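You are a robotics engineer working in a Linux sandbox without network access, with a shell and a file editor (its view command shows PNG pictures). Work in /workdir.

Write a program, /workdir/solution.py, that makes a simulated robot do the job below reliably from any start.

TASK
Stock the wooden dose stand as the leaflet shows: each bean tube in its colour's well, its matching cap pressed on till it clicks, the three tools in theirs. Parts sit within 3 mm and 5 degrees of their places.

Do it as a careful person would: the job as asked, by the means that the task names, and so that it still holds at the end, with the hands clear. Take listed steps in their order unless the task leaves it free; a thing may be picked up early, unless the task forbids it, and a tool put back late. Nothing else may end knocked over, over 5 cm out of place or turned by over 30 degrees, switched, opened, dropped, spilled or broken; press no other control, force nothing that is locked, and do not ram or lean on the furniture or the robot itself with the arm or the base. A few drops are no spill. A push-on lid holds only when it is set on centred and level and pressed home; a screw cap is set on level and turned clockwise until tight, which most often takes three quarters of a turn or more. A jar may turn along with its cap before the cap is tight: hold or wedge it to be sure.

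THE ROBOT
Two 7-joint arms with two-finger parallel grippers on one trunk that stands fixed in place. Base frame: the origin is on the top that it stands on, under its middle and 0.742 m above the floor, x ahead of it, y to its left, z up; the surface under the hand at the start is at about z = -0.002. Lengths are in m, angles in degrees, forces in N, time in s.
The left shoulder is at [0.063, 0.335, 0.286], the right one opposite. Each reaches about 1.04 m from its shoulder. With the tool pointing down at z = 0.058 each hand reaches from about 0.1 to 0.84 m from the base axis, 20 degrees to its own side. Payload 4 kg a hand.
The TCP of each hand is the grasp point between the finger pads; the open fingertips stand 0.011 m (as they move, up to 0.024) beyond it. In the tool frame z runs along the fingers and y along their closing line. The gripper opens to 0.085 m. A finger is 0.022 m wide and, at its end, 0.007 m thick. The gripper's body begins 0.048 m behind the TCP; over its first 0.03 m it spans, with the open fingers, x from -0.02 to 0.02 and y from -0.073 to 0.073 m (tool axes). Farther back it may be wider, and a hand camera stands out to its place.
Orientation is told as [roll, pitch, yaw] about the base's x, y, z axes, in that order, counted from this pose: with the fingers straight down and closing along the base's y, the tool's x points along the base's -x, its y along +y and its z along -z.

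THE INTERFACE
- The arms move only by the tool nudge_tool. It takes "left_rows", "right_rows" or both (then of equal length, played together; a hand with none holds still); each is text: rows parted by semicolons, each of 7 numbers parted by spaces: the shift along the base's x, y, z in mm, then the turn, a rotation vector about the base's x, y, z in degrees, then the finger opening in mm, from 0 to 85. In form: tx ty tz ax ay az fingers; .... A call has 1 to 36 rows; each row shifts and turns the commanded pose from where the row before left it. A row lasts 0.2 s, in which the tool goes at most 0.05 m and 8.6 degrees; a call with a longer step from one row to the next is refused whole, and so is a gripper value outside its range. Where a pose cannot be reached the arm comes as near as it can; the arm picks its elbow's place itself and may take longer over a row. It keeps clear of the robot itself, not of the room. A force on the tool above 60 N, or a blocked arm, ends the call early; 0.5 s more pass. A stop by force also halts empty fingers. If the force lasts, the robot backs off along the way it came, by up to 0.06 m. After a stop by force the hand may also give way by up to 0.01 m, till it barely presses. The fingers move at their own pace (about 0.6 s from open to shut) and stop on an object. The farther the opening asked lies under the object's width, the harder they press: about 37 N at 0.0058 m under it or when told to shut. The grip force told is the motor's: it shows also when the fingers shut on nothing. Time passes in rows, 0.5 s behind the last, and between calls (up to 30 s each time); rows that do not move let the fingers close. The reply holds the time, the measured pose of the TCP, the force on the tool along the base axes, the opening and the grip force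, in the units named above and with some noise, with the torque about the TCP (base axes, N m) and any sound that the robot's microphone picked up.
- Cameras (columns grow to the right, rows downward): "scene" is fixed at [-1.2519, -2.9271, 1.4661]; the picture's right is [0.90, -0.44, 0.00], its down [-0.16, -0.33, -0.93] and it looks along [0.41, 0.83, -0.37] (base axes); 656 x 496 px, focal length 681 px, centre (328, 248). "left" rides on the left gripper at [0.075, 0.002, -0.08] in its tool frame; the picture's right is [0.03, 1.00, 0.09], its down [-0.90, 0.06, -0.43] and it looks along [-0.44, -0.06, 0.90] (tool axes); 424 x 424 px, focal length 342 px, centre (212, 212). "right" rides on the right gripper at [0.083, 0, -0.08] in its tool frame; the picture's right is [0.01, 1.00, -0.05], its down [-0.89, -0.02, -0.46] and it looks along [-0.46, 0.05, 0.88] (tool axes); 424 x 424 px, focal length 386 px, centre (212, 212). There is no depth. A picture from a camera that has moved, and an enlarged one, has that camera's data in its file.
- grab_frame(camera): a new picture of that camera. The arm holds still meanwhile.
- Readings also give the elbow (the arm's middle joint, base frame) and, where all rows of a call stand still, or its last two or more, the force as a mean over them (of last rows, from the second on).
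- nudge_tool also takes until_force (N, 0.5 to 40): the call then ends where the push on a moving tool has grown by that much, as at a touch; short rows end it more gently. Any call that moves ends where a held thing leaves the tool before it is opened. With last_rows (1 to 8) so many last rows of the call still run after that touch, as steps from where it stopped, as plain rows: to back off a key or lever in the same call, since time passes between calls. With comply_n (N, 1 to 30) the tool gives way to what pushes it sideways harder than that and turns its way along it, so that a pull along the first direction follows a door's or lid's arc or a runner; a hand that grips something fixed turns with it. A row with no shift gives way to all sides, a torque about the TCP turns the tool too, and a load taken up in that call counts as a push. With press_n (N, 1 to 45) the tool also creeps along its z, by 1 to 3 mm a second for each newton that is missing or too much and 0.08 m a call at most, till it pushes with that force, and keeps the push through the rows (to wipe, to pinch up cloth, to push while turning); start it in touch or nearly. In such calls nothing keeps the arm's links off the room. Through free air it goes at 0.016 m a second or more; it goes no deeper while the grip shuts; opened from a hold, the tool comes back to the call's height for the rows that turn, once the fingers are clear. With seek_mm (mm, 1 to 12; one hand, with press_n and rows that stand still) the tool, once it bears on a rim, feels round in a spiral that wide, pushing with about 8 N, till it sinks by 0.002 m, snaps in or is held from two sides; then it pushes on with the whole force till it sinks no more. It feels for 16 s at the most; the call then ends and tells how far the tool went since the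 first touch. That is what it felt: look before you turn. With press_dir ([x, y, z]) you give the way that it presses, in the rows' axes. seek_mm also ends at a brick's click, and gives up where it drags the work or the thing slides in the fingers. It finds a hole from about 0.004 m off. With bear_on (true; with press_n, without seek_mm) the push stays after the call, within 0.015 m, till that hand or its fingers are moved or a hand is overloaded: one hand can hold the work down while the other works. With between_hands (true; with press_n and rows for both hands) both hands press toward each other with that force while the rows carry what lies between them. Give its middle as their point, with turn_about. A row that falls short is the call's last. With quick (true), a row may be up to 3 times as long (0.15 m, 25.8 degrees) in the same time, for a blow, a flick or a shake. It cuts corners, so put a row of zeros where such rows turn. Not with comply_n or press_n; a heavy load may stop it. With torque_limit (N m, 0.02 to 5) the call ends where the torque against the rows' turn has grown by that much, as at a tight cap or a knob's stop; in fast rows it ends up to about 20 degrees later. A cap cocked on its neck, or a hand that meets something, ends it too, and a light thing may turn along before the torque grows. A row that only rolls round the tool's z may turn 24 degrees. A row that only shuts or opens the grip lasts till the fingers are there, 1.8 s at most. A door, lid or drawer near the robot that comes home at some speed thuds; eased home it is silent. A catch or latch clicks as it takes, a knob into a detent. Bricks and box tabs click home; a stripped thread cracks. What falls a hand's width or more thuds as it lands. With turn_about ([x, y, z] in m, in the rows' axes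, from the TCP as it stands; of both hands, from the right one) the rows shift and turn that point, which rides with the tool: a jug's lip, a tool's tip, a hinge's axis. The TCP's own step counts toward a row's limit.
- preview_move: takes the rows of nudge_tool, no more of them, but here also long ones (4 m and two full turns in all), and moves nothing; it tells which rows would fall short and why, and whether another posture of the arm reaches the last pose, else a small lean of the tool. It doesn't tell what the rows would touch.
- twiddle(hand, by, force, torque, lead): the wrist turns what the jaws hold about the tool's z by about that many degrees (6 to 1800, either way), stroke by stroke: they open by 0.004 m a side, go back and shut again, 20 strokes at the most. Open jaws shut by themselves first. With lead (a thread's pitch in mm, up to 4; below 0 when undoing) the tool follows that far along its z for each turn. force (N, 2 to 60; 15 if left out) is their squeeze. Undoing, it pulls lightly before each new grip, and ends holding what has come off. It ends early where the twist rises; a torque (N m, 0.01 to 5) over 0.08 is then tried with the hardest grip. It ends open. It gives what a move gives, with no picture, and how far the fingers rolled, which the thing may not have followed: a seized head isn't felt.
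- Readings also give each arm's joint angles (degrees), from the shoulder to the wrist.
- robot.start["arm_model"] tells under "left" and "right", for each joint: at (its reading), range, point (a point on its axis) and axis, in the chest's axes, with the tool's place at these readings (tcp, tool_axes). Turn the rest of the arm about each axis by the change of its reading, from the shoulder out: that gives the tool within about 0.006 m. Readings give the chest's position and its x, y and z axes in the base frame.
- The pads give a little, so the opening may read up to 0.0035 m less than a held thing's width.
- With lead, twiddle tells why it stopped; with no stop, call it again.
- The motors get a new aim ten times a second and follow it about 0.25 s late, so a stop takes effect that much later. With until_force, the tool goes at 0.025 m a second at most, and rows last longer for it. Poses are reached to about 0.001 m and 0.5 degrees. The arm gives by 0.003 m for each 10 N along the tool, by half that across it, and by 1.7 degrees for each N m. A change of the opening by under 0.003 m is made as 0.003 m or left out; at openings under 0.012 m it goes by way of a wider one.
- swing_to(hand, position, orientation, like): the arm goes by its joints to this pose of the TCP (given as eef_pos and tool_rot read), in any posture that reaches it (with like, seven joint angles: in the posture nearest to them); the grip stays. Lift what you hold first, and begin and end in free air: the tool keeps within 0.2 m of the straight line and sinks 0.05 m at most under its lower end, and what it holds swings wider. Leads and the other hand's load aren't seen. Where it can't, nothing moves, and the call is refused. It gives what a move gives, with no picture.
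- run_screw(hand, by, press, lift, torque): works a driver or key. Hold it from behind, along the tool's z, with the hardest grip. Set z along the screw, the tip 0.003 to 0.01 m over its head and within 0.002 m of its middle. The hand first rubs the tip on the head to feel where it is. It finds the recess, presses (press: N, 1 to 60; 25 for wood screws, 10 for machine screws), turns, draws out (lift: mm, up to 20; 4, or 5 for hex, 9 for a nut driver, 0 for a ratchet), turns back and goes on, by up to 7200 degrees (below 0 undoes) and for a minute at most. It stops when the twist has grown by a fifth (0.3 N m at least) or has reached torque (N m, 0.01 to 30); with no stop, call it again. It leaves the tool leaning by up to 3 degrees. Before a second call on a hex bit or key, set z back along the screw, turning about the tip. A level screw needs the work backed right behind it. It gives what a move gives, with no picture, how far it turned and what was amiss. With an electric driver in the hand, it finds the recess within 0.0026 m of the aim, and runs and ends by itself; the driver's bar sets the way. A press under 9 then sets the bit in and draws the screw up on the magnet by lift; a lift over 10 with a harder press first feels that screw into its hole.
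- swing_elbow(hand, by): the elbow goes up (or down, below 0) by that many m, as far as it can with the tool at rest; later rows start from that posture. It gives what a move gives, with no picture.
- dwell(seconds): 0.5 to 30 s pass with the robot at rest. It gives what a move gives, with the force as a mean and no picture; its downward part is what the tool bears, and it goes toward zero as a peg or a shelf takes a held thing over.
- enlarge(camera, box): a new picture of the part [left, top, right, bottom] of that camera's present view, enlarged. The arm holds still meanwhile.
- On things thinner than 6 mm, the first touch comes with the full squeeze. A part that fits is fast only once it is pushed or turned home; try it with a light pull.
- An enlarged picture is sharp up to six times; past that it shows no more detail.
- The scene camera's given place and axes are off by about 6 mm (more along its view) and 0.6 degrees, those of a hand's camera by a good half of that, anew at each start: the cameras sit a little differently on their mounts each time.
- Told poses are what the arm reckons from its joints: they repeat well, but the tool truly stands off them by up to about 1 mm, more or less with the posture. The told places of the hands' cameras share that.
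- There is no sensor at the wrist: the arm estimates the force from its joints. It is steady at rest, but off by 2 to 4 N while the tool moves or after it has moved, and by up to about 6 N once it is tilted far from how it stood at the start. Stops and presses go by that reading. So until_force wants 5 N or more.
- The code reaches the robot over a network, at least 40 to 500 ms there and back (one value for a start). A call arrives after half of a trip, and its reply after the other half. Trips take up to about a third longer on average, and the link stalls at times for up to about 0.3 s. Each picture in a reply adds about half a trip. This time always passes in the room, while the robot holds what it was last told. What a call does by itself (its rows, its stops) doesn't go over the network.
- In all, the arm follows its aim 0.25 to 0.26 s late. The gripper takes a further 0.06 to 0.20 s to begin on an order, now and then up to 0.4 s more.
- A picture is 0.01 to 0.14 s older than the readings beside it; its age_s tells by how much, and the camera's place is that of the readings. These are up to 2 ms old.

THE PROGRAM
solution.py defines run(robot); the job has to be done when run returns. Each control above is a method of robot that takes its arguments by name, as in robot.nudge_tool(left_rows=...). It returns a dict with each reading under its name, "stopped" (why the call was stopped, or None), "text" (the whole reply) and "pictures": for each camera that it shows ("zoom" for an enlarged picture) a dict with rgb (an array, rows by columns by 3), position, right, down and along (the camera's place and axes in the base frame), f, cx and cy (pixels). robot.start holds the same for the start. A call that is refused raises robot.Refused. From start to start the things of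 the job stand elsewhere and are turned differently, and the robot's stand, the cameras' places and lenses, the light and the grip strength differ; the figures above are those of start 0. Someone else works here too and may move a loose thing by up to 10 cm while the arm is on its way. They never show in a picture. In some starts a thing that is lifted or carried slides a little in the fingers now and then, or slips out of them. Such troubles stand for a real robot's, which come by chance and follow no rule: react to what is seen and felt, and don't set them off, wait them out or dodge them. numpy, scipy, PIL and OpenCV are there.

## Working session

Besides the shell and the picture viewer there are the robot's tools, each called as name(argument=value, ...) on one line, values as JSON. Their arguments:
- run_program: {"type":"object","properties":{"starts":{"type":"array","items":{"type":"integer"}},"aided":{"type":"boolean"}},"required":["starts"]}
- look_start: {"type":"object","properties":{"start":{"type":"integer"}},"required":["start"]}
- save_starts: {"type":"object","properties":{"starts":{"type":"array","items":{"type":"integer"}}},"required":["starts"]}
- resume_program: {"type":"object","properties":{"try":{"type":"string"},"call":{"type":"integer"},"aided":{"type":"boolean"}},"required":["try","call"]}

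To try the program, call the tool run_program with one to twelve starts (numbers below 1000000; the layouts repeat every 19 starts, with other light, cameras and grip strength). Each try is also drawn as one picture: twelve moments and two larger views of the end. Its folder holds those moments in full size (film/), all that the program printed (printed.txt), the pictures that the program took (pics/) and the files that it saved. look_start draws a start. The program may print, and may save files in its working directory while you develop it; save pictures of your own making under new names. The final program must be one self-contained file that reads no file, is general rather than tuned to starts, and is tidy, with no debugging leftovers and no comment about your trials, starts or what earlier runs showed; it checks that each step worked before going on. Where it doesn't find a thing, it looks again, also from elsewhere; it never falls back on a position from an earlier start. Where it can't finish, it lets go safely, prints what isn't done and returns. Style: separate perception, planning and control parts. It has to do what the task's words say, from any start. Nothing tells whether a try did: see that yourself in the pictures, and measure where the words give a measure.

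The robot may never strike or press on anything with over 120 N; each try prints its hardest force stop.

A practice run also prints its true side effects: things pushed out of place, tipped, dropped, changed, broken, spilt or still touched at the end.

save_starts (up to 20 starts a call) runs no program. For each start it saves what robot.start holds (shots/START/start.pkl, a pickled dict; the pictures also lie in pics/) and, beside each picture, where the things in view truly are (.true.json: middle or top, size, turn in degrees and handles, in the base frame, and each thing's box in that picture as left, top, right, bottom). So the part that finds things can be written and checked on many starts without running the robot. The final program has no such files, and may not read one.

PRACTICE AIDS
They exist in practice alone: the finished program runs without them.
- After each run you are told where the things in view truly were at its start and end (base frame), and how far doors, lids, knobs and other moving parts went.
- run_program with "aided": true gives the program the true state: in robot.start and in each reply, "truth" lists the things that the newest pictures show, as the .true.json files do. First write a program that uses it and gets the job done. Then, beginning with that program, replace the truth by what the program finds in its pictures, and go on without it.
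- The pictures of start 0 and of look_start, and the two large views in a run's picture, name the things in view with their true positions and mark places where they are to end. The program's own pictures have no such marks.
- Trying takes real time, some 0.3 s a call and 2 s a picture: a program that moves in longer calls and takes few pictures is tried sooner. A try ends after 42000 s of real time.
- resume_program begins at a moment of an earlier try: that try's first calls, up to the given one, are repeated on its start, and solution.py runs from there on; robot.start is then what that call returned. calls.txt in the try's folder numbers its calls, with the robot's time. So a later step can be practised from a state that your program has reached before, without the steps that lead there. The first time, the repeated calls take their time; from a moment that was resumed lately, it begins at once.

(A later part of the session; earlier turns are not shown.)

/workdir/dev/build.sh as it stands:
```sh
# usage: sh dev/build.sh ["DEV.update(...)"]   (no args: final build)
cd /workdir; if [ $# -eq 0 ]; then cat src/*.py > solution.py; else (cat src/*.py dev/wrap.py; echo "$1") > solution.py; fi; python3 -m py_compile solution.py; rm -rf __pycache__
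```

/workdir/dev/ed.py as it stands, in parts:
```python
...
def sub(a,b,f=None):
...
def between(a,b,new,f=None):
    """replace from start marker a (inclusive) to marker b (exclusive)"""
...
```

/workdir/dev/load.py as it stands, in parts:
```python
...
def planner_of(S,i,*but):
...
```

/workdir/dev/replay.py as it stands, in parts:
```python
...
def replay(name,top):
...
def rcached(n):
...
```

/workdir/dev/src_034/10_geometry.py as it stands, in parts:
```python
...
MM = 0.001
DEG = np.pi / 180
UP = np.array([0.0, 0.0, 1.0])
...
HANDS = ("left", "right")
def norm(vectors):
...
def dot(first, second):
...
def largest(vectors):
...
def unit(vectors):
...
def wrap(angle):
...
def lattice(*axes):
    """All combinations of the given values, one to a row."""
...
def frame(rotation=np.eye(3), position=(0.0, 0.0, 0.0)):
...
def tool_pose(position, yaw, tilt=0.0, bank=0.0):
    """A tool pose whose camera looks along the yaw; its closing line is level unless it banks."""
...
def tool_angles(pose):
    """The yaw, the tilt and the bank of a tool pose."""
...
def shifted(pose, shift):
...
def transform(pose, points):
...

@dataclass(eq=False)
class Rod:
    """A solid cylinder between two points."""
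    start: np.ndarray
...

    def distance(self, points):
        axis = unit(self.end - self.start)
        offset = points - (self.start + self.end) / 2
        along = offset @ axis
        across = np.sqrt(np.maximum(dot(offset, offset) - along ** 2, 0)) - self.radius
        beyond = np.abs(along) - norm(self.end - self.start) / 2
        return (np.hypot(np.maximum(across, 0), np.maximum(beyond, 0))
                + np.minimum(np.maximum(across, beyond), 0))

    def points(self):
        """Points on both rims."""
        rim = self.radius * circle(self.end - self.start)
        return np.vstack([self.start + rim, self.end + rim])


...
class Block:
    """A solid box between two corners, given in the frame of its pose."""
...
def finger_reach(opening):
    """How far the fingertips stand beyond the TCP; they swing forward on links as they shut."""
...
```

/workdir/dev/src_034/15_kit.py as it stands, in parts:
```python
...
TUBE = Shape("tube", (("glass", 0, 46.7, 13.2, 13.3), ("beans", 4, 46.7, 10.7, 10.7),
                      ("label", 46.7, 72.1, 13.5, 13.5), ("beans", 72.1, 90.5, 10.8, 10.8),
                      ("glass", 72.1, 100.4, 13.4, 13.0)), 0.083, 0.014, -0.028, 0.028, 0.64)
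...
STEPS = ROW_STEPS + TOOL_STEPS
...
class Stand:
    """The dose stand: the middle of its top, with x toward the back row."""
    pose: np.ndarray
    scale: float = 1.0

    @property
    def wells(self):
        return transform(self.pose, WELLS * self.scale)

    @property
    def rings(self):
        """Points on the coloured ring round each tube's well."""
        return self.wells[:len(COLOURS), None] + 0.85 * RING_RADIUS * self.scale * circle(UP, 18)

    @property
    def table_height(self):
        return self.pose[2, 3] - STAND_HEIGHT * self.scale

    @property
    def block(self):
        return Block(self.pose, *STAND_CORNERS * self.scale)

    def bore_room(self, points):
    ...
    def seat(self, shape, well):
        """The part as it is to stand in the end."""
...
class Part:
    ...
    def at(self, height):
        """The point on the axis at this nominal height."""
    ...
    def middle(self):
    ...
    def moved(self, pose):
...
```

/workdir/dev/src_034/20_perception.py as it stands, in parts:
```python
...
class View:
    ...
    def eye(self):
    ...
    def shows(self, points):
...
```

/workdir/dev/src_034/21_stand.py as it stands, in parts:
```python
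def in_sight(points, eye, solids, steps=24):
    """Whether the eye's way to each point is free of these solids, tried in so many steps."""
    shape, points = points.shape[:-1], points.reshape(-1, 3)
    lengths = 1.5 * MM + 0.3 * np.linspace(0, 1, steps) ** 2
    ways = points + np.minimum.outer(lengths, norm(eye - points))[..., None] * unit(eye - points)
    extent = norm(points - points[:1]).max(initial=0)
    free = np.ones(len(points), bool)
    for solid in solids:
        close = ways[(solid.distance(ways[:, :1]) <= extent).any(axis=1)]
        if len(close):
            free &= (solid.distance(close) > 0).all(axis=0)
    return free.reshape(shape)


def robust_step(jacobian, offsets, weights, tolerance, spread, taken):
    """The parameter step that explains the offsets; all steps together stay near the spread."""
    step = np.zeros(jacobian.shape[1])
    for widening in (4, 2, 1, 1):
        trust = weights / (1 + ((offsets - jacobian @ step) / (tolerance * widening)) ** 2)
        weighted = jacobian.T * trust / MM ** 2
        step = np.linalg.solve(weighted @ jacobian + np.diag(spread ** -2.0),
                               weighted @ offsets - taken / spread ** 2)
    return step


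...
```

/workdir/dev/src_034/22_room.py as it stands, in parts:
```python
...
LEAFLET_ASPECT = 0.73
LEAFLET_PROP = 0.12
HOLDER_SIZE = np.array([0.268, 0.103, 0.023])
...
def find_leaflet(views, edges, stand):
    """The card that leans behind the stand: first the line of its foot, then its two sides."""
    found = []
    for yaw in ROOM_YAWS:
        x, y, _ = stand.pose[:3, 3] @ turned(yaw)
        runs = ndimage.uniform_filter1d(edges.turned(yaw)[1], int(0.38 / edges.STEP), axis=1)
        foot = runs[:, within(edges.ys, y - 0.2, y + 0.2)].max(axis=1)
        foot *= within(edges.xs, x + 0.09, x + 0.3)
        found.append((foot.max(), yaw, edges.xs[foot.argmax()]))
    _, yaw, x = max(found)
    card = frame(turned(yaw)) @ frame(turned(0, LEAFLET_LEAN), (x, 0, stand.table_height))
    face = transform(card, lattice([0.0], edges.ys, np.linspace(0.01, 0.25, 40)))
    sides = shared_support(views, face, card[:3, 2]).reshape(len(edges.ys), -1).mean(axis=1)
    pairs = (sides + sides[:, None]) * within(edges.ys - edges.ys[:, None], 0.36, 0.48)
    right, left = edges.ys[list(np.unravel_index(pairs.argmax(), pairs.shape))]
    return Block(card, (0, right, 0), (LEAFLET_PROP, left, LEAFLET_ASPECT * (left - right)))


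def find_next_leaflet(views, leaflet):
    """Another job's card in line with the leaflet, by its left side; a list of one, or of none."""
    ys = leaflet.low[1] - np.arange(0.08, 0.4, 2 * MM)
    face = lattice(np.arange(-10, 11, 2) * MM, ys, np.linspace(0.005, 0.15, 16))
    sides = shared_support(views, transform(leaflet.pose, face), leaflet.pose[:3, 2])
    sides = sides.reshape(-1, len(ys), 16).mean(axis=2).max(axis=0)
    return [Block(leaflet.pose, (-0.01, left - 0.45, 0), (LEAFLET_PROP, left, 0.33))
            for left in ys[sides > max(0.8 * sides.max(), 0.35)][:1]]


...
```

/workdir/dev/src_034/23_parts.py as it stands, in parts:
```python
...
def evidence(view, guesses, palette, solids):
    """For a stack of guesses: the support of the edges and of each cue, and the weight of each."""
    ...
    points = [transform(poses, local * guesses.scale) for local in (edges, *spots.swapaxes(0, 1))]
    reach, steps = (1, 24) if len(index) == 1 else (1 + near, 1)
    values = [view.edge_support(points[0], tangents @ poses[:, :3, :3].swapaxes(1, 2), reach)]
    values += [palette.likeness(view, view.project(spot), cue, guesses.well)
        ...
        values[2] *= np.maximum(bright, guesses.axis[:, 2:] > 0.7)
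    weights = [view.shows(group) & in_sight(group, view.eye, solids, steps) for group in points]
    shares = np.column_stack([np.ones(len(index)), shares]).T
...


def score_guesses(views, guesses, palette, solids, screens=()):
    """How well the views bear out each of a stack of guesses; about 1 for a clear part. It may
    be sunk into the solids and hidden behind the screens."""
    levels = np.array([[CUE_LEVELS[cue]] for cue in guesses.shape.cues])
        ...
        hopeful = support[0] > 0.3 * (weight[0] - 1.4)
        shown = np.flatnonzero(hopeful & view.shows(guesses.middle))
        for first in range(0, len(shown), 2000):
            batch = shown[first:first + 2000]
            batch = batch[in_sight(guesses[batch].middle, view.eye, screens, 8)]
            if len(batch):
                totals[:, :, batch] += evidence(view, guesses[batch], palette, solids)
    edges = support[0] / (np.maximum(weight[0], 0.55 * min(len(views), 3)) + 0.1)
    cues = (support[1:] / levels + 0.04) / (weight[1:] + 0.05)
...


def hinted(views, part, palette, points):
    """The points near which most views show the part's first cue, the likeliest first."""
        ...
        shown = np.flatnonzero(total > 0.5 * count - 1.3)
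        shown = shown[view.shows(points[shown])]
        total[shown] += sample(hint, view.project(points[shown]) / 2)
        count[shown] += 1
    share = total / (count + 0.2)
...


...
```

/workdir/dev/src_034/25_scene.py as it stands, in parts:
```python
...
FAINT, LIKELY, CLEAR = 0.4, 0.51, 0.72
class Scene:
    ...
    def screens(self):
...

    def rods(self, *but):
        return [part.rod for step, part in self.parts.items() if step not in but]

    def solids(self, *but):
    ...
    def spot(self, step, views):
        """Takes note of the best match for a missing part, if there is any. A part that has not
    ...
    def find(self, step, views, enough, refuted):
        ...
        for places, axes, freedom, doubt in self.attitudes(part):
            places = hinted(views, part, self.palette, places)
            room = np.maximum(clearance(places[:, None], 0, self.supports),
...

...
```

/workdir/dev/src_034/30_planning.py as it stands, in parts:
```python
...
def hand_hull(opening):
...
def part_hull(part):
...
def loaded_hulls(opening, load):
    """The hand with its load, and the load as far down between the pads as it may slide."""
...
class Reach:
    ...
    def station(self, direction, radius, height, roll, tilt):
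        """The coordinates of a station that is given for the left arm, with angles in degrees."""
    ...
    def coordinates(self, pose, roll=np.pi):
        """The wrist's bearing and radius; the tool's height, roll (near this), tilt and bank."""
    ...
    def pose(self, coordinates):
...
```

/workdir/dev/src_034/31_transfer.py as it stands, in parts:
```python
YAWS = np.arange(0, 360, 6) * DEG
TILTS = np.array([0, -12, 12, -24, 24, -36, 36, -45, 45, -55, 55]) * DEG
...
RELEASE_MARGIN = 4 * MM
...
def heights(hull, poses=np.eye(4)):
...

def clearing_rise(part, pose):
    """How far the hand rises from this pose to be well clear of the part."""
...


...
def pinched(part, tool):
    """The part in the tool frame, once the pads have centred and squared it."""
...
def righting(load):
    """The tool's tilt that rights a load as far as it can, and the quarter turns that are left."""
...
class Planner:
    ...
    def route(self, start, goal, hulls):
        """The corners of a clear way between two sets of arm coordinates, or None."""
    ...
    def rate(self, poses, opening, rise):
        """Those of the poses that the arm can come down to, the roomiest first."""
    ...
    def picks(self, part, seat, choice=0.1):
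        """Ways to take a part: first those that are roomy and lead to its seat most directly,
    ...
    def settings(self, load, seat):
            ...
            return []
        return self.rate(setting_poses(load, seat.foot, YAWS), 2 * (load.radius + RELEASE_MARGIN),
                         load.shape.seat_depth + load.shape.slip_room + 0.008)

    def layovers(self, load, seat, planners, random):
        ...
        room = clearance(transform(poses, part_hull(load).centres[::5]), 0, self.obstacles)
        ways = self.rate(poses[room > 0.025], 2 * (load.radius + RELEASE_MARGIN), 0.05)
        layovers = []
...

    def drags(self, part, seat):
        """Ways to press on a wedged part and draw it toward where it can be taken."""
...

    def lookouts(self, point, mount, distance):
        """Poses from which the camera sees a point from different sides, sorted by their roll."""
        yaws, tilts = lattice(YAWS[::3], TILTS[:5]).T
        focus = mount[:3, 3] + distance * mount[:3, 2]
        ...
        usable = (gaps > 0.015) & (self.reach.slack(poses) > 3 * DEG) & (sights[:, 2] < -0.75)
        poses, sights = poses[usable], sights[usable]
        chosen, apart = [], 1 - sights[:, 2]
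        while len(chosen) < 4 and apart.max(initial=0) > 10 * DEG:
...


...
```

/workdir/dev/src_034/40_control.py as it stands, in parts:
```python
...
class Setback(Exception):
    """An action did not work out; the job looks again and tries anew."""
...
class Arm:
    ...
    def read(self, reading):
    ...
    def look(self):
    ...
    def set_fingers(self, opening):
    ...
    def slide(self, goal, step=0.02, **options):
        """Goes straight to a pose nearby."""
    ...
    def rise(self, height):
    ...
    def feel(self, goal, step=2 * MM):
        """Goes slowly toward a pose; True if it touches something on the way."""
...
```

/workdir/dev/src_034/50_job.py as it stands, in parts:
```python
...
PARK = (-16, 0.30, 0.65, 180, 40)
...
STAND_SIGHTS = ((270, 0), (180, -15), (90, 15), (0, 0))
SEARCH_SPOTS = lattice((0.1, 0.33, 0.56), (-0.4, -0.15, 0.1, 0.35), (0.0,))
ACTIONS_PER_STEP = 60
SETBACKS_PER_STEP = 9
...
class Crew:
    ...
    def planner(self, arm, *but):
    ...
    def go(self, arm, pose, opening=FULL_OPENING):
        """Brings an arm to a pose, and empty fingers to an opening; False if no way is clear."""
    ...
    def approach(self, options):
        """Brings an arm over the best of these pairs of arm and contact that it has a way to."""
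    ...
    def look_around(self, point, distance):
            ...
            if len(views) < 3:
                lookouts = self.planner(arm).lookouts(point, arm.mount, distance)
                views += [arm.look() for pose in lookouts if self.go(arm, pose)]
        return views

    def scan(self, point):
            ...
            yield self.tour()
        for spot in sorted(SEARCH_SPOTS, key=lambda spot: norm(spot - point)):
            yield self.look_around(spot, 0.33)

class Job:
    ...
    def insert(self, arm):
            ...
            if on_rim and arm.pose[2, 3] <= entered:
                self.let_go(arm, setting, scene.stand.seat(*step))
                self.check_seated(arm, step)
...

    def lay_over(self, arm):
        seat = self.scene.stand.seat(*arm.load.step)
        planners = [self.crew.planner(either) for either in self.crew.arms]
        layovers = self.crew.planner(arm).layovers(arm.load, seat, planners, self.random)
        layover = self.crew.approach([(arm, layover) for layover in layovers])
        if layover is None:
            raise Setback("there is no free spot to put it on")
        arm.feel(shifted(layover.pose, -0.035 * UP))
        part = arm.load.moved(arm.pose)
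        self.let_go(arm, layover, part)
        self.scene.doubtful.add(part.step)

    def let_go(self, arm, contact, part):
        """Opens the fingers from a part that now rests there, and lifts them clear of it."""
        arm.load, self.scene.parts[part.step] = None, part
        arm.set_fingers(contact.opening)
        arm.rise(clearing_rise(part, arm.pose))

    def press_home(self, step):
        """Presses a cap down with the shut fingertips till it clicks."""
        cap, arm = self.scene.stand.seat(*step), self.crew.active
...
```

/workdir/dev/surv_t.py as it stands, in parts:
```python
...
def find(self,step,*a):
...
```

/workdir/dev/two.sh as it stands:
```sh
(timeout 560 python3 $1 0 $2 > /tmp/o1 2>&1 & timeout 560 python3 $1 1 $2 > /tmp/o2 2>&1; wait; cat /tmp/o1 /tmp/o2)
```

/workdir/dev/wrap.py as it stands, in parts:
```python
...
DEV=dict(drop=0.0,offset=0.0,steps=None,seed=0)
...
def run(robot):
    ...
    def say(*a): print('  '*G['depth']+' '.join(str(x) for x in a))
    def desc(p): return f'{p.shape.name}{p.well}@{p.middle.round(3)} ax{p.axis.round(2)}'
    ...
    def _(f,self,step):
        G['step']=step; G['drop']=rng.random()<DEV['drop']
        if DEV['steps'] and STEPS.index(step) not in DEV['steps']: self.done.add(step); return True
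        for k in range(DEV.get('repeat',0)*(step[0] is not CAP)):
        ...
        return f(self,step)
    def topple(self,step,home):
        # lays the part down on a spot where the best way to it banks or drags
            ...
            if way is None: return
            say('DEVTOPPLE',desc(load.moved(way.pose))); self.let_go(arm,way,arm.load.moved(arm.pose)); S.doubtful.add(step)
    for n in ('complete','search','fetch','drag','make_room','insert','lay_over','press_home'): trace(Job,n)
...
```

```bash
cd /workdir && python3 - <<'E'
exec(open('dev/ed.py').read())
sub('''@dataclass(eq=False)
class Rod:
''','''def stretch_between(starts, ends, low, high):
    """The first and the last share of each way from start to end that lies between two values."""
    shares = [(bound - starts) / (ends - starts + 1e-12) for bound in (low, high)]
    return np.maximum(np.minimum(*shares), 0), np.minimum(np.maximum(*shares), 1)


@dataclass(eq=False)
class Rod:
''')
sub('''    def points(self):
        """Points on both rims."""
''','''    def bars(self, starts, end):
        """Whether it stands in the straight way from each start to the end."""
        axis, starts, end = unit(self.end - self.start), starts - self.start, end - self.start
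        first, last = stretch_between(starts @ axis, end @ axis, 0, norm(self.end - self.start))
        across = np.eye(3) - np.outer(axis, axis)
        offsets, ways = starts @ across, (end - starts) @ across
        nearest = np.clip(-dot(offsets, ways) / (dot(ways, ways) + 1e-12), first, last)
        return (first < last) & (norm(offsets + nearest[..., None] * ways) < self.radius)

    def points(self):
        """Points on both rims."""
''')
sub('''    def distance(self, points):
        local = (points - self.pose[:3, 3]) @ self.pose[:3, :3]
        beyond = np.maximum(np.subtract(self.low, local), np.subtract(local, self.high))
        return norm(np.maximum(beyond, 0)) + np.minimum(largest(beyond), 0)
''','''    def local(self, points):
        return (points - self.pose[:3, 3]) @ self.pose[:3, :3]

    def distance(self, points):
        local = self.local(points)
        beyond = np.maximum(self.low - local, local - self.high)
        return norm(np.maximum(beyond, 0)) + np.minimum(largest(beyond), 0)

    def bars(self, starts, end):
        """Whether it stands in the straight way from each start to the end."""
        first, last = stretch_between(self.local(starts), self.local(end), self.low, self.high)
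        return largest(first) < -largest(-last)
''')
between('def in_sight(','def robust_step','''def in_sight(points, eye, solids):
    """Whether the eye's way to each point is free of these solids."""
    starts, free = points + 1.5 * MM * unit(eye - points), np.ones(points.shape[:-1], bool)
    for solid in solids:
        free &= ~solid.bars(starts, eye)
    return free


''')
sub("    reach, steps = (1, 24) if len(index) == 1 else (1 + near, 1)\n","    reach = 1 + (near and len(index) > 1)\n")
sub("in_sight(group, view.eye, solids, steps)","in_sight(group, view.eye, solids)")
sub("""        shown = np.flatnonzero(hopeful & view.shows(guesses.middle))
        for first in range(0, len(shown), 2000):
            batch = shown[first:first + 2000]
            batch = batch[in_sight(guesses[batch].middle, view.eye, screens, 8)]
            if len(batch):
                totals[:, :, batch] += evidence(view, guesses[batch], palette, solids)
""","""        shown = np.flatnonzero(hopeful & view.shows(guesses.middle))
        shown = shown[in_sight(guesses[shown].middle, view.eye, screens)]
        for first in range(0, len(shown), 2000):
            batch = shown[first:first + 2000]
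            totals[:, :, batch] += evidence(view, guesses[batch], palette, solids)
""")
sub('''about 1 for a clear part. It may
    be sunk into the solids and hidden behind the screens."""''','''about 1 for a clear part. The solids
    may hide some of it, and the screens all of it."""''')
sub("def hinted(views, part, palette, points):","def hinted(views, part, palette, points, screens):")
sub("""        shown = shown[view.shows(points[shown])]
""","""        shown = shown[view.shows(points[shown])]
        shown = shown[in_sight(points[shown], view.eye, screens)]
""")
sub("hinted(views, part, self.palette, places)","hinted(views, part, self.palette, places, self.leaflets)")
sub("LEAFLET_PROP = 0.12","LEAFLET_THICKNESS = 0.01")
sub("    return Block(card, (0, right, 0), (LEAFLET_PROP, left, LEAFLET_ASPECT * (left - right)))","    return Block(card, (0, right, 0), (LEAFLET_THICKNESS, left, LEAFLET_ASPECT * (left - right)))")
sub("(LEAFLET_PROP, left, 0.33))","(0.01 + LEAFLET_THICKNESS, left, 0.33))")
sub('''    def lookouts(self, point, mount, distance):
        """Poses from which the camera sees a point from different sides, sorted by their roll."""
''','''    def lookouts(self, point, mount, distance, screens):
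        """Poses from which the camera sees a point from different sides, sorted by their roll."""
''')
sub('''        poses, sights = poses[usable], sights[usable]
''','''        usable &= in_sight((poses @ mount)[:, :3, 3], point, screens)
        poses, sights = poses[usable], sights[usable]
''')
sub('''                lookouts = self.planner(arm).lookouts(point, arm.mount, distance)
                views += [arm.look() for pose in lookouts if self.go(arm, pose)]
''','''                poses = self.planner(arm).lookouts(point, arm.mount, distance, self.scene.leaflets)
                views += [arm.look() for pose in poses if self.go(arm, pose)]
''')
E
sh dev/two.sh dev/surv_t.py
```

```text
/009_0 31s n 17 err 1.3 doubt [] score min 1.00 mean 1.12 clutter 1851 0
009_12 22s n 17 err 1.2 doubt [] score min 1.01 mean 1.14 clutter 1158 0
009_16 24s n 17 err 2.5 doubt [] score min 0.80 mean 1.07 clutter 1861 0
/009_5 22s n 17 err 1.1 doubt [] score min 0.97 mean 1.17 clutter 1258 0
/013_0 22s n 17 err 1.3 doubt [] score min 0.97 mean 1.13 clutter 1963 0
014_21 24s n 17 err 1.4 doubt [] score min 0.96 mean 1.17 clutter 976 0
014_32 25s n 17 err 1.7 doubt [] score min 0.86 mean 1.05 clutter 1810 0
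014_34 19s n 17 err 1.6 doubt [] score min 0.85 mean 1.13 clutter 1530 0
009_11 28s n 17 err 1.5 doubt [] score min 0.89 mean 1.14 clutter 1658 0
009_14 24s n 17 err 1.3 doubt [] score min 1.01 mean 1.15 clutter 1614 0
/009_4 24s n 17 err 1.4 doubt [] score min 0.90 mean 1.13 clutter 2088 0
/009_6 25s n 17 err 2.0 doubt [] score min 0.94 mean 1.15 clutter 1366 0
014_20 23s n 17 err 1.8 doubt [] score min 1.00 mean 1.12 clutter 2031 0
014_28 23s n 17 err 3.1 doubt [] score min 0.84 mean 1.11 clutter 1466 0
014_33 24s n 17 err 1.4 doubt [] score min 0.94 mean 1.14 clutter 1705 0
```

```bash
cd /workdir && python3 - <<'E'
exec(open('dev/ed.py').read())
sub("SEARCH_SPOTS = lattice((0.1, 0.33, 0.56), (-0.4, -0.15, 0.1, 0.35), (0.0,))\n","")
sub("""        for spot in sorted(SEARCH_SPOTS, key=lambda spot: norm(spot - point)):""","""        for spot in sorted(self.scene.search_spots, key=lambda spot: norm(spot - point)):""")
sub('''    def rods(self, *but):
''','''    @property
    def search_spots(self):
        """Points all over the table: before the leaflet, beside it and under its two ends."""
        card = self.leaflets[0]
        sides = np.r_[card.low[1] + (-0.1, 0.03), card.high[1] + (-0.03, 0.15)]
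        return [*lattice((0.1, 0.27, 0.43), (-0.4, -0.15, 0.1, 0.35), [0.0]),
                *transform(card.pose, lattice([0.0], sides, [0.18])) * (1, 1, 0)]

    def rods(self, *but):
''')
E
cat > /tmp/t11.py <<'E'
exec(open('/workdir/dev/replay.py').read())
S,V,F=rcached('034_172'); S.leaflets=[replace(L,high=(0.01,*L.high[1:])) for L in S.leaflets]
for s in STEPS[:11]: S.parts[s]=S.stand.seat(*s)
st=(TUBE,6); S.parts.pop(st); S.doubtful=set(); print(np.array(S.search_spots[-4:]).round(2))
for I in ([93,94,95,96],[97,98,99,100],list(range(101,115)),[96,99,100,179]):
    t=time.time(); s,q=S.find(st,[V(i) for i in I],CLEAR,[]); print(I[0],round(s,2),q.middle.round(4),q.axis.round(2),round(time.time()-t))
S.parts[st]=q; seat=S.stand.seat(*st)
for i,h in enumerate(HANDS):
    P=planner_of(S,i,st)
    for pt in [q.middle,*S.search_spots[-4:]]:
        print(h,pt.round(2),[len(P.lookouts(pt,MOUNT[h],d,S.leaflets)) for d in (0.26,0.33,0.4,0.55)])
    for c in P.picks(q,seat)[:4]:
        load=pinched(q,c.pose); print('pick',round(c.merit,2),np.round(np.array(tool_angles(c.pose))/DEG),c.pose[:3,3].round(3),round(c.opening,3),round(c.rise,3),righting(load))
        a=P.reach.coordinates(c.above); park=P.reach.station(*PARK)
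        print(P.route(park,a,[hand_hull(round(c.opening,3))]) is not None,P.route(a,P.reach.coordinates(tool_pose(np.array([0.2,0.15,0.1]),np.pi)),loaded_hulls(0.026,load)) is not None)
    print([ (round(c.merit,2),c.stroke.round(3)) for c in P.drags(q,seat)[:2]])
E
python3 /tmp/t11.py
```

```text
[[ 0.62 -0.35  0.  ]
 [ 0.62 -0.22  0.  ]
 [ 0.62  0.15  0.  ]
 [ 0.62  0.33  0.  ]]
93 0.72 [0.6121 0.1559 0.0091] [ 0.1 -1.   0. ] 5
97 0.78 [0.611  0.156  0.0096] [ 0.08 -1.   -0.  ] 4
101 0.51 [ 0.5617 -0.1586  0.0446] [-0. -0.  1.] 12
96 0.86 [0.6113 0.1561 0.01  ] [ 0.09 -1.   -0.  ] 4
left [0.61 0.16 0.01] [4, 4, 4, 2]
left [ 0.62 -0.35  0.  ] [0, 0, 0, 0]
left [ 0.62 -0.22  0.  ] [0, 0, 0, 0]
left [0.62 0.15 0.  ] [3, 4, 4, 1]
left [0.62 0.33 0.  ] [4, 4, 4, 4]
pick -3.66 [-85. -24.  13.] [0.603 0.197 0.031] 0.047 0.045 (np.float64(-0.420056679602022), np.float64(1.0))
True True
pick -3.68 [-85. -36.   0.] [0.608 0.199 0.025] 0.034 0.05 (np.float64(-0.6294961898413414), np.float64(1.0))
True False
pick -4.08 [-85. -24.  16.] [0.602 0.197 0.031] 0.038 0.045 (np.float64(-0.420056679602022), np.float64(1.0))
True True
pick -4.19 [-85. -36.  16.] [0.602 0.198 0.031] 0.038 0.045 (np.float64(-0.6294961898413418), np.float64(1.0))
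True True
[(np.float64(-1.13), array([0.018, 0.002, 0.   ])), (np.float64(-1.53), array([0.018, 0.002, 0.   ]))]
right [0.61 0.16 0.01] [0, 0, 0, 0]
right [ 0.62 -0.35  0.  ] [4, 4, 4, 4]
right [ 0.62 -0.22  0.  ] [3, 3, 4, 3]
right [0.62 0.15 0.  ] [0, 0, 0, 0]
right [0.62 0.33 0.  ] [0, 0, 0, 0]
[]
```

```bash
cd /workdir && python3 - <<'E'
exec(open('dev/ed.py').read())
between('    def lay_over(self, arm):','    def press_home','''    def lay_over(self, arm):
        """Puts the held part down on a free spot or, with no way to one, right below the hand."""
        seat = self.scene.stand.seat(*arm.load.step)
        planners = [self.crew.planner(either) for either in self.crew.arms]
        layovers = self.crew.planner(arm).layovers(arm.load, seat, planners, self.random)
        layover = self.crew.approach([(arm, layover) for layover in layovers])
        height = heights(part_hull(arm.load), arm.aim).min() - self.scene.floor
        arm.feel(shifted(arm.aim, -(height + 0.03) * UP))
        self.scene.doubtful.add(seat.step)
        self.let_go(arm, arm.load.moved(arm.pose))
        if layover is None:
            raise Setback("there is no way to a free spot")

    def let_go(self, arm, part):
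        """Opens the fingers from a part that now rests there, and lifts them clear of it."""
        arm.load, self.scene.parts[part.step] = None, part
        arm.set_fingers(release_opening(part))
        arm.rise(clearing_rise(part, arm.pose))

''')
sub("self.let_go(arm, setting, scene.stand.seat(*step))","self.let_go(arm, scene.stand.seat(*step))")
sub('''def clearing_rise(''','''def release_opening(part):
    return 2 * (part.radius + RELEASE_MARGIN)


def clearing_rise(''')
sub("YAWS), 2 * (load.radius + RELEASE_MARGIN),","YAWS), release_opening(load),")
sub("poses[room > 0.025], 2 * (load.radius + RELEASE_MARGIN), 0.05)","poses[room > 0.025], release_opening(load), 0.05)")
W='/workdir/dev/wrap.py'
sub("self.let_go(arm,way,arm.load.moved(arm.pose))","self.let_go(arm,arm.load.moved(arm.pose))",W)
sub("        G['step']=step; G['drop']=rng.random()<DEV['drop']\n","""        if DEV.pop('knock',0): DEV['steps']=[*DEV['steps'],knock(self)]
        G['step']=step; G['drop']=rng.random()<DEV['drop']
""",W)
sub("    def topple(self,step,home):","""    def knock(self):
        # stands the nearest tube beside the leaflet's left end and pushes it over toward it
        S=self.scene; L=S.leaflets[0]; arm=self.crew.arms[0]; spot=transform(L.pose,np.array([[0,L.high[1]+rng.uniform(0.04,0.07),rng.uniform(0.1,0.22)]]))[0]; spot[2]=S.floor
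        step=min([s for s in S.parts if s[0] is TUBE],key=lambda s:norm(S.parts[s].foot-spot)); G['drop']=False; p=S.parts[step]
        way=unit((transform(L.pose,np.array([[0,L.high[1]-0.05,rng.uniform(0.14,0.24)]]))[0]-p.foot)*(1,1,0))
        P=self.crew.planner(arm); Q=self.crew.planner(arm,step); ways=[]
        for tilt in TILTS:
            poses=tool_pose(p.at(0.085)-0.04*way,YAWS,tilt)@frame(position=(0,0,-finger_reach(0)))
            for c in P.rate(poses,0.0,0.04):
                e=Q.rate(shifted(c.pose[None],0.05*way),0.0,0.0)
                if e: ways.append((arm,replace(c,merit=c.merit+e[0].merit-abs(tilt)*0.3)))
        c=self.crew.approach(ways)
        if c:
            arm.slide(c.pose); arm.slide(shifted(c.pose,0.05*way),0.01); arm.slide(c.pose); arm.slide(c.above); say('DEVTOPPLE',desc(p),way); S.parts.pop(step); S.last_places[step]=p.middle
        return STEPS.index(step)
    def topple(self,step,home):""",W)
E
sh dev/build.sh "DEV.update(limit=1500,steps=[99],knock=1)"; awk 'length>100' src/*.py
```

```text
(no output)
```

run_program(starts=[172,173,189,140,149], aided=true)

```text
start 172: the program ran to its end; ended at 1071 s after 699 calls; force stops 0; side effects: none; picture: runs/035_start172/film.png
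truly, at the start (base frame, m): bean tube middle [0.191, 0.3, 0.045], turned 71.0 degrees; bean tube middle [0.131, 0.102, 0.045], turned 144.0 degrees; bean tube middle [0.203, 0.219, 0.045], turned -13.0 degrees; bean tube middle [0.121, 0.263, 0.045], turned -20.0 degrees; bean tube middle [0.133, 0.048, 0.045], turned -91.0 degrees; bean tube middle [0.616, 0.225, 0.045], turned -4.0 degrees; bean mister middle [0.398, 0.331, 0.041], turned -92.0 degrees; grinder brush middle [0.487, 0.256, 0.053], turned -91.0 degrees; dosing funnel middle [0.475, 0.161, 0.019], turned -34.0 degrees; tube cap middle [0.449, 0.007, 0.004], turned -166.0 degrees; tube cap middle [0.363, -0.174, 0.004], turned 45.0 degrees; tube cap middle [0.221, -0.214, 0.004], turned 179.0 degrees; tube cap middle [0.413, -0.29, 0.004], turned -127.0 degrees; tube cap middle [0.415, -0.193, 0.004], turned 124.0 degrees; leaflet middle [0.627, -0.038, 0.13], turned -90.0 degrees; dose stand middle [0.337, 0.023, 0.016], turned -90.0 degrees
truly, at the end (base frame, m): bean tube middle [0.191, 0.3, 0.045], turned 71.0 degrees; bean tube middle [0.131, 0.102, 0.045], turned 144.0 degrees; bean tube middle [0.203, 0.219, 0.045], turned -13.0 degrees; bean tube middle [0.121, 0.263, 0.045], turned -20.0 degrees; bean tube middle [0.133, 0.048, 0.045], turned -91.0 degrees; bean tube middle [0.313, 0.076, 0.057], turned -117.0 degrees; bean mister middle [0.398, 0.331, 0.041], turned -92.0 degrees; grinder brush middle [0.487, 0.256, 0.053], turned -91.0 degrees; dosing funnel middle [0.475, 0.161, 0.019], turned -34.0 degrees; tube cap middle [0.449, 0.007, 0.004], turned -166.0 degrees; tube cap middle [0.363, -0.174, 0.004], turned 45.0 degrees; tube cap middle [0.21, -0.054, 0.004], turned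 39.0 degrees; tube cap middle [0.221, -0.214, 0.004], turned 179.0 degrees; tube cap middle [0.221, 0.066, 0.004], turned 83.0 degrees; tube cap middle [0.413, -0.29, 0.004], turned -127.0 degrees; tube cap middle [0.415, -0.193, 0.004], turned 124.0 degrees

start 173: the program ran to its end; ended at 1424 s after 702 calls; force stops 0; side effects: none; picture: runs/035_start173/film.png
truly, at the start (base frame, m): bean tube middle [0.43, 0.122, 0.046], turned -8.0 degrees; bean tube middle [0.053, 0.086, 0.046], turned -25.0 degrees; bean tube middle [0.153, 0.092, 0.046], turned 88.0 degrees; bean tube middle [0.122, 0.227, 0.046], turned -143.0 degrees; bean tube middle [0.505, 0.297, 0.046], turned -70.0 degrees; bean tube middle [0.388, 0.337, 0.046], turned -166.0 degrees; bean tube middle [0.568, 0.213, 0.046], turned 18.0 degrees; bean mister middle [0.328, 0.266, 0.041], turned -74.0 degrees; grinder brush middle [0.442, 0.217, 0.055], turned -168.0 degrees; tube cap middle [0.398, -0.094, 0.002], turned 56.0 degrees; tube cap middle [0.378, -0.231, 0.002], turned 84.0 degrees; tube cap middle [0.102, -0.201, 0.002], turned -97.0 degrees; tube cap middle [0.14, -0.074, 0.002], turned -82.0 degrees; tube cap middle [0.313, -0.293, 0.002], turned 35.0 degrees; tube cap middle [0.092, 0.055, 0.002], turned -76.0 degrees; tube cap middle [0.211, -0.422, 0.002], turned 72.0 degrees
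truly, at the end (base frame, m): bean tube middle [0.43, 0.122, 0.046], turned -8.0 degrees; bean tube middle [0.053, 0.086, 0.046], turned -25.0 degrees; bean tube middle [0.153, 0.092, 0.046], turned 88.0 degrees; bean tube middle [0.122, 0.227, 0.046], turned -143.0 degrees; bean tube middle [0.505, 0.297, 0.046], turned -70.0 degrees; bean tube middle [0.388, 0.337, 0.046], turned -166.0 degrees; bean tube middle [0.554, 0.144, 0.01], turned -15.0 degrees; bean mister middle [0.328, 0.266, 0.041], turned -74.0 degrees; grinder brush middle [0.442, 0.217, 0.055], turned -168.0 degrees; dosing funnel middle [0.172, 0.312, 0.018], turned 178.0 degrees; tube cap middle [0.398, -0.094, 0.002], turned 56.0 degrees; tube cap middle [0.378, -0.231, 0.002], turned 84.0 degrees; tube cap middle [0.102, -0.201, 0.002], turned -97.0 degrees; tube cap middle [0.14, -0.074, 0.002], turned -82.0 degrees; tube cap middle [0.313, -0.293, 0.002], turned 35.0 degrees; tube cap middle [0.092, 0.055, 0.002], turned -76.0 degrees

start 189: the program ran to its end; ended at 1001 s after 571 calls; force stops 0; side effects: none; picture: runs/035_start189/film.png
truly, at the start (base frame, m): bean tube middle [0.251, 0.184, 0.05], turned -58.0 degrees; bean tube middle [0.562, 0.259, 0.05], turned -94.0 degrees; bean tube middle [0.188, 0.04, 0.05], turned -171.0 degrees; bean tube middle [0.492, 0.093, 0.05], turned -101.0 degrees; bean tube middle [0.463, 0.387, 0.05], turned -51.0 degrees; bean tube middle [0.391, 0.393, 0.05], turned 166.0 degrees; bean tube middle [0.124, 0.204, 0.05], turned -103.0 degrees; bean mister middle [0.392, 0.299, 0.045], turned -41.0 degrees; grinder brush middle [0.506, 0.251, 0.059], turned -169.0 degrees; dosing funnel middle [0.322, 0.376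, 0.023], turned 88.0 degrees; tube cap middle [0.213, -0.187, 0.006], turned 62.0 degrees; tube cap middle [0.341, -0.256, 0.006], turned 10.0 degrees; tube cap middle [0.284, -0.281, 0.006], turned -19.0 degrees; tube cap middle [0.498, -0.247, 0.006], turned 137.0 degrees; tube cap middle [0.477, -0.055, 0.006], turned -103.0 degrees; tube cap middle [0.473, 0.001, 0.006], turned 57.0 degrees
truly, at the end (base frame, m): bean tube middle [0.251, 0.184, 0.05], turned -58.0 degrees; bean tube middle [0.392, 0.062, 0.063], turned 68.0 degrees; bean tube middle [0.188, 0.04, 0.05], turned -171.0 degrees; bean tube middle [0.492, 0.093, 0.05], turned -101.0 degrees; bean tube middle [0.463, 0.387, 0.05], turned -51.0 degrees; bean tube middle [0.391, 0.393, 0.05], turned 166.0 degrees; bean tube middle [0.124, 0.204, 0.05], turned -103.0 degrees; bean mister middle [0.392, 0.299, 0.045], turned -41.0 degrees; grinder brush middle [0.506, 0.251, 0.059], turned -169.0 degrees; dosing funnel middle [0.322, 0.376, 0.023], turned 88.0 degrees; tube cap middle [0.213, -0.187, 0.006], turned 62.0 degrees; tube cap middle [0.341, -0.256, 0.006], turned 10.0 degrees; tube cap middle [0.225, -0.074, 0.006], turned -157.0 degrees; tube cap middle [0.284, -0.281, 0.006], turned -19.0 degrees; tube cap middle [0.498, -0.247, 0.006], turned 137.0 degrees; tube cap middle [0.477, -0.055, 0.006], turned -103.0 degrees

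start 140: the program ran to its end; ended at 789 s after 489 calls; force stops 0; side effects: none; picture: runs/035_start140/film.png
truly, at the start (base frame, m): bean tube middle [0.091, 0.119, 0.047], turned 157.0 degrees; bean tube middle [0.592, 0.257, 0.047], turned -53.0 degrees; bean tube middle [0.47, 0.017, 0.047], turned 9.0 degrees; bean tube middle [0.473, 0.185, 0.047], turned -23.0 degrees; bean tube middle [0.327, 0.397, 0.047], turned 159.0 degrees; bean tube middle [0.187, 0.146, 0.047], turned -52.0 degrees; bean mister middle [0.402, 0.333, 0.042], turned -142.0 degrees; grinder brush middle [0.507, 0.271, 0.056], turned -144.0 degrees; dosing funnel middle [0.66, 0.36, 0.02], turned 30.0 degrees; tube cap middle [0.449, -0.208, 0.004], turned 149.0 degrees; tube cap middle [0.339, -0.257, 0.004], turned 180.0 degrees; tube cap middle [0.514, -0.269, 0.004], turned 2.0 degrees; tube cap middle [0.241, -0.194, 0.004], turned -23.0 degrees; tube cap middle [0.304, -0.189, 0.004], turned 61.0 degrees; tube cap middle [0.272, -0.241, 0.004], turned -69.0 degrees; tube holder middle [0.4, 0.306, 0.007], turned -94.0 degrees
truly, at the end (base frame, m): bean tube middle [0.091, 0.119, 0.047], turned 157.0 degrees; bean tube middle [0.399, 0.073, 0.059], turned -53.0 degrees; bean tube middle [0.47, 0.017, 0.047], turned 9.0 degrees; bean tube middle [0.473, 0.185, 0.047], turned -23.0 degrees; bean tube middle [0.218, -0.001, 0.047], turned -74.0 degrees; bean tube middle [0.327, 0.397, 0.047], turned 159.0 degrees; bean tube middle [0.187, 0.146, 0.047], turned -52.0 degrees; bean mister middle [0.402, 0.333, 0.042], turned -142.0 degrees; grinder brush middle [0.507, 0.271, 0.056], turned -144.0 degrees; dosing funnel middle [0.66, 0.36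, 0.02], turned 30.0 degrees; tube cap middle [0.449, -0.208, 0.004], turned 149.0 degrees; tube cap middle [0.339, -0.257, 0.004], turned 180.0 degrees; tube cap middle [0.514, -0.269, 0.004], turned 2.0 degrees; tube cap middle [0.241, -0.194, 0.004], turned -23.0 degrees; tube cap middle [0.143, -0.064, 0.004], turned -26.0 degrees; tube cap middle [0.304, -0.189, 0.004], turned 61.0 degrees

start 149: the program ran to its end; ended at 991 s after 563 calls; force stops 0; side effects: none; picture: runs/035_start149/film.png
truly, at the start (base frame, m): bean tube middle [0.423, 0.023, 0.047], turned -18.0 degrees; bean tube middle [0.153, 0.178, 0.047], turned 33.0 degrees; bean tube middle [0.559, 0.189, 0.047], turned 133.0 degrees; bean tube middle [0.213, 0.359, 0.047], turned 31.0 degrees; bean tube middle [0.425, 0.128, 0.047], turned -37.0 degrees; bean tube middle [0.079, 0.251, 0.047], turned -158.0 degrees; bean tube middle [0.268, 0.361, 0.047], turned -136.0 degrees; bean mister middle [0.39, 0.26, 0.043], turned -144.0 degrees; grinder brush middle [0.499, 0.201, 0.056], turned 72.0 degrees; dosing funnel middle [0.592, 0.308, 0.02], turned 123.0 degrees; tube cap middle [0.213, -0.22, 0.004], turned 168.0 degrees; tube cap middle [0.375, -0.371, 0.004], turned 113.0 degrees; tube cap middle [0.403, -0.178, 0.004], turned 27.0 degrees; tube cap middle [0.168, 0.04, 0.004], turned -169.0 degrees; leaflet middle [0.574, -0.092, 0.138], turned -96.0 degrees; dose stand middle [0.291, -0.019, 0.017], turned -100.0 degrees
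truly, at the end (base frame, m): bean tube middle [0.423, 0.023, 0.047], turned -18.0 degrees; bean tube middle [0.153, 0.178, 0.047], turned 33.0 degrees; bean tube middle [0.587, 0.116, 0.012], turned 10.0 degrees; bean tube middle [0.213, 0.359, 0.047], turned 31.0 degrees; bean tube middle [0.425, 0.128, 0.047], turned -37.0 degrees; bean tube middle [0.079, 0.251, 0.047], turned -158.0 degrees; bean tube middle [0.268, 0.361, 0.047], turned -136.0 degrees; bean mister middle [0.39, 0.26, 0.043], turned -144.0 degrees; grinder brush middle [0.499, 0.201, 0.056], turned 72.0 degrees; dosing funnel middle [0.592, 0.308, 0.02], turned 123.0 degrees; tube cap middle [0.213, -0.22, 0.004], turned 168.0 degrees; tube cap middle [0.375, -0.371, 0.004], turned 113.0 degrees; tube cap middle [0.403, -0.178, 0.004], turned 27.0 degrees; tube cap middle [0.168, 0.04, 0.004], turned -169.0 degrees; tube holder middle [0.39, 0.233, 0.007], turned -92.0 degrees; leaflet middle [0.574, -0.092, 0.138], turned -96.0 degrees
```

```bash
cd /workdir && rm -rf runs/035*/pics; python3 dev/tp.py '035*'; for n in 173 149; do grep "examine\|find" runs/035_start$n/log.txt | head -6 | cut -c1-170; done
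```

```text
== 035_start140
 T
SURVEY corner [0.75  0.462] 1.5 leaf 2 hold 1 missing [] doubt [] off {}
 T:tube1 S F I- L F I- L F(b-14) I
END calls 489 swings 139 pics 48 cpu 169 real 757 MB 549
== 035_start149
 T
SURVEY corner [0.73 0.36] -5.5 leaf 2 hold 1 missing [] doubt [] off {}
 T:tube2 S T F- D F- D F- D- M- <there is no way to tak> F- D- M- <there is no way to tak> F- D- M- <there is no way to tak> T S F- D- M- <there is no way to tak> F- D- M- <there is no way to tak>
Traceback (most recent call last):
KeyboardInterrupt: dev limit
END calls 563 swings 119 pics 93 cpu 785 real 1520 MB 549
== 035_start172
 T
SURVEY corner [0.734 0.458] 0.0 leaf 2 hold 1 missing [] doubt [] off {}
 T:tube6 S F I- L <it slipped out of the > S F I- L F <it is not where it was> F I- L F I <it is not seen in its >
END calls 699 swings 199 pics 71 cpu 164 real 939 MB 550
== 035_start173
 T
SURVEY corner [0.661 0.425] 3.0 leaf 2 hold 1 missing [] doubt [] off {'tube3': 3, 'tube4': 4, 'tube5': 4, 'tube6': 3, 'brush8': 3, 'mister7': 3, 'fun
 T:tube6 S T F- D- M- <there is no way to tak> F- D- M- <there is no way to tak> F- D- M- <there is no way to tak> T S T
Traceback (most recent call last):
KeyboardInterrupt: dev limit
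END calls 702 swings 171 pics 108 cpu 526 real 1500 MB 550
== 035_start189
 T
SURVEY corner [0.727 0.459] 3.5 leaf 2 hold 1 missing [] doubt [] off {}
 T:tube1 S F <it is not where it was> F <it is not where it was> F <it is not where it was> T F I- L <there is no way to a f> F I- L <there is no way to a f> F I- L F I
END calls 571 swings 135 pics 72 cpu 270 real 1040 MB 549
    find v23-26 0.32 tube6@[0.394 0.315 0.045] ax[ 0.  0. -1.] true-seen [-6.1 22.   1.3] tilt 0 11s
    find v27-40 0.42 tube6@[0.288 0.083 0.048] ax[1.   0.08 0.01] true-seen [-135.3    8.9   -2.4] tilt 0 18s
    examine tube6 v41-44 False 0.42
    find v27-40 0.42 tube6@[0.259 0.066 0.049] ax[ 0.06 -1.    0.01] true-seen [-105.9   25.5   -2.6] tilt 0 20s
    examine tube6 v45-48 False 0.45
    find v27-40 0.40 tube6@[0.479 0.103 0.045] ax[-0.01  0.    1.  ] true-seen [-48.9  18.6   1.4] tilt 0 18s
  find v0-21 0.75 tube5@[0.079 0.251 0.047] ax[ 0. -0.  1.] true-seen [-0.5 -0.1  0.2] tilt 0 2s
  find v0-21 0.80 funnel9@[0.593 0.309 0.019] ax[0. 0. 1.] true-seen [-1.4 -0.7  1.1] tilt 0 4s
    find v23-26 0.31 tube2@[0.573 0.115 0.009] ax[ 0.12 -0.99  0.  ] true-seen [-2.7  4.1  3.2] tilt 90 5s
    find v27-40 0.39 tube2@[ 0.327 -0.042  0.051] ax[0.2  0.98 0.01] true-seen [95.9 65.3 -4.1] tilt 0 28s
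    find v41-42 0.79 tube2@[0.572 0.116 0.009] ax[ 0.16 -0.99  0.01] true-seen [-1.7  2.6  2.9] tilt 90 2s
    examine tube2 v43-46 True 0.92 tube2@[0.571 0.118 0.012] ax[ 0.16 -0.99 -0.03] true-seen [-0.7  0.9 -0.2] tilt 90
```

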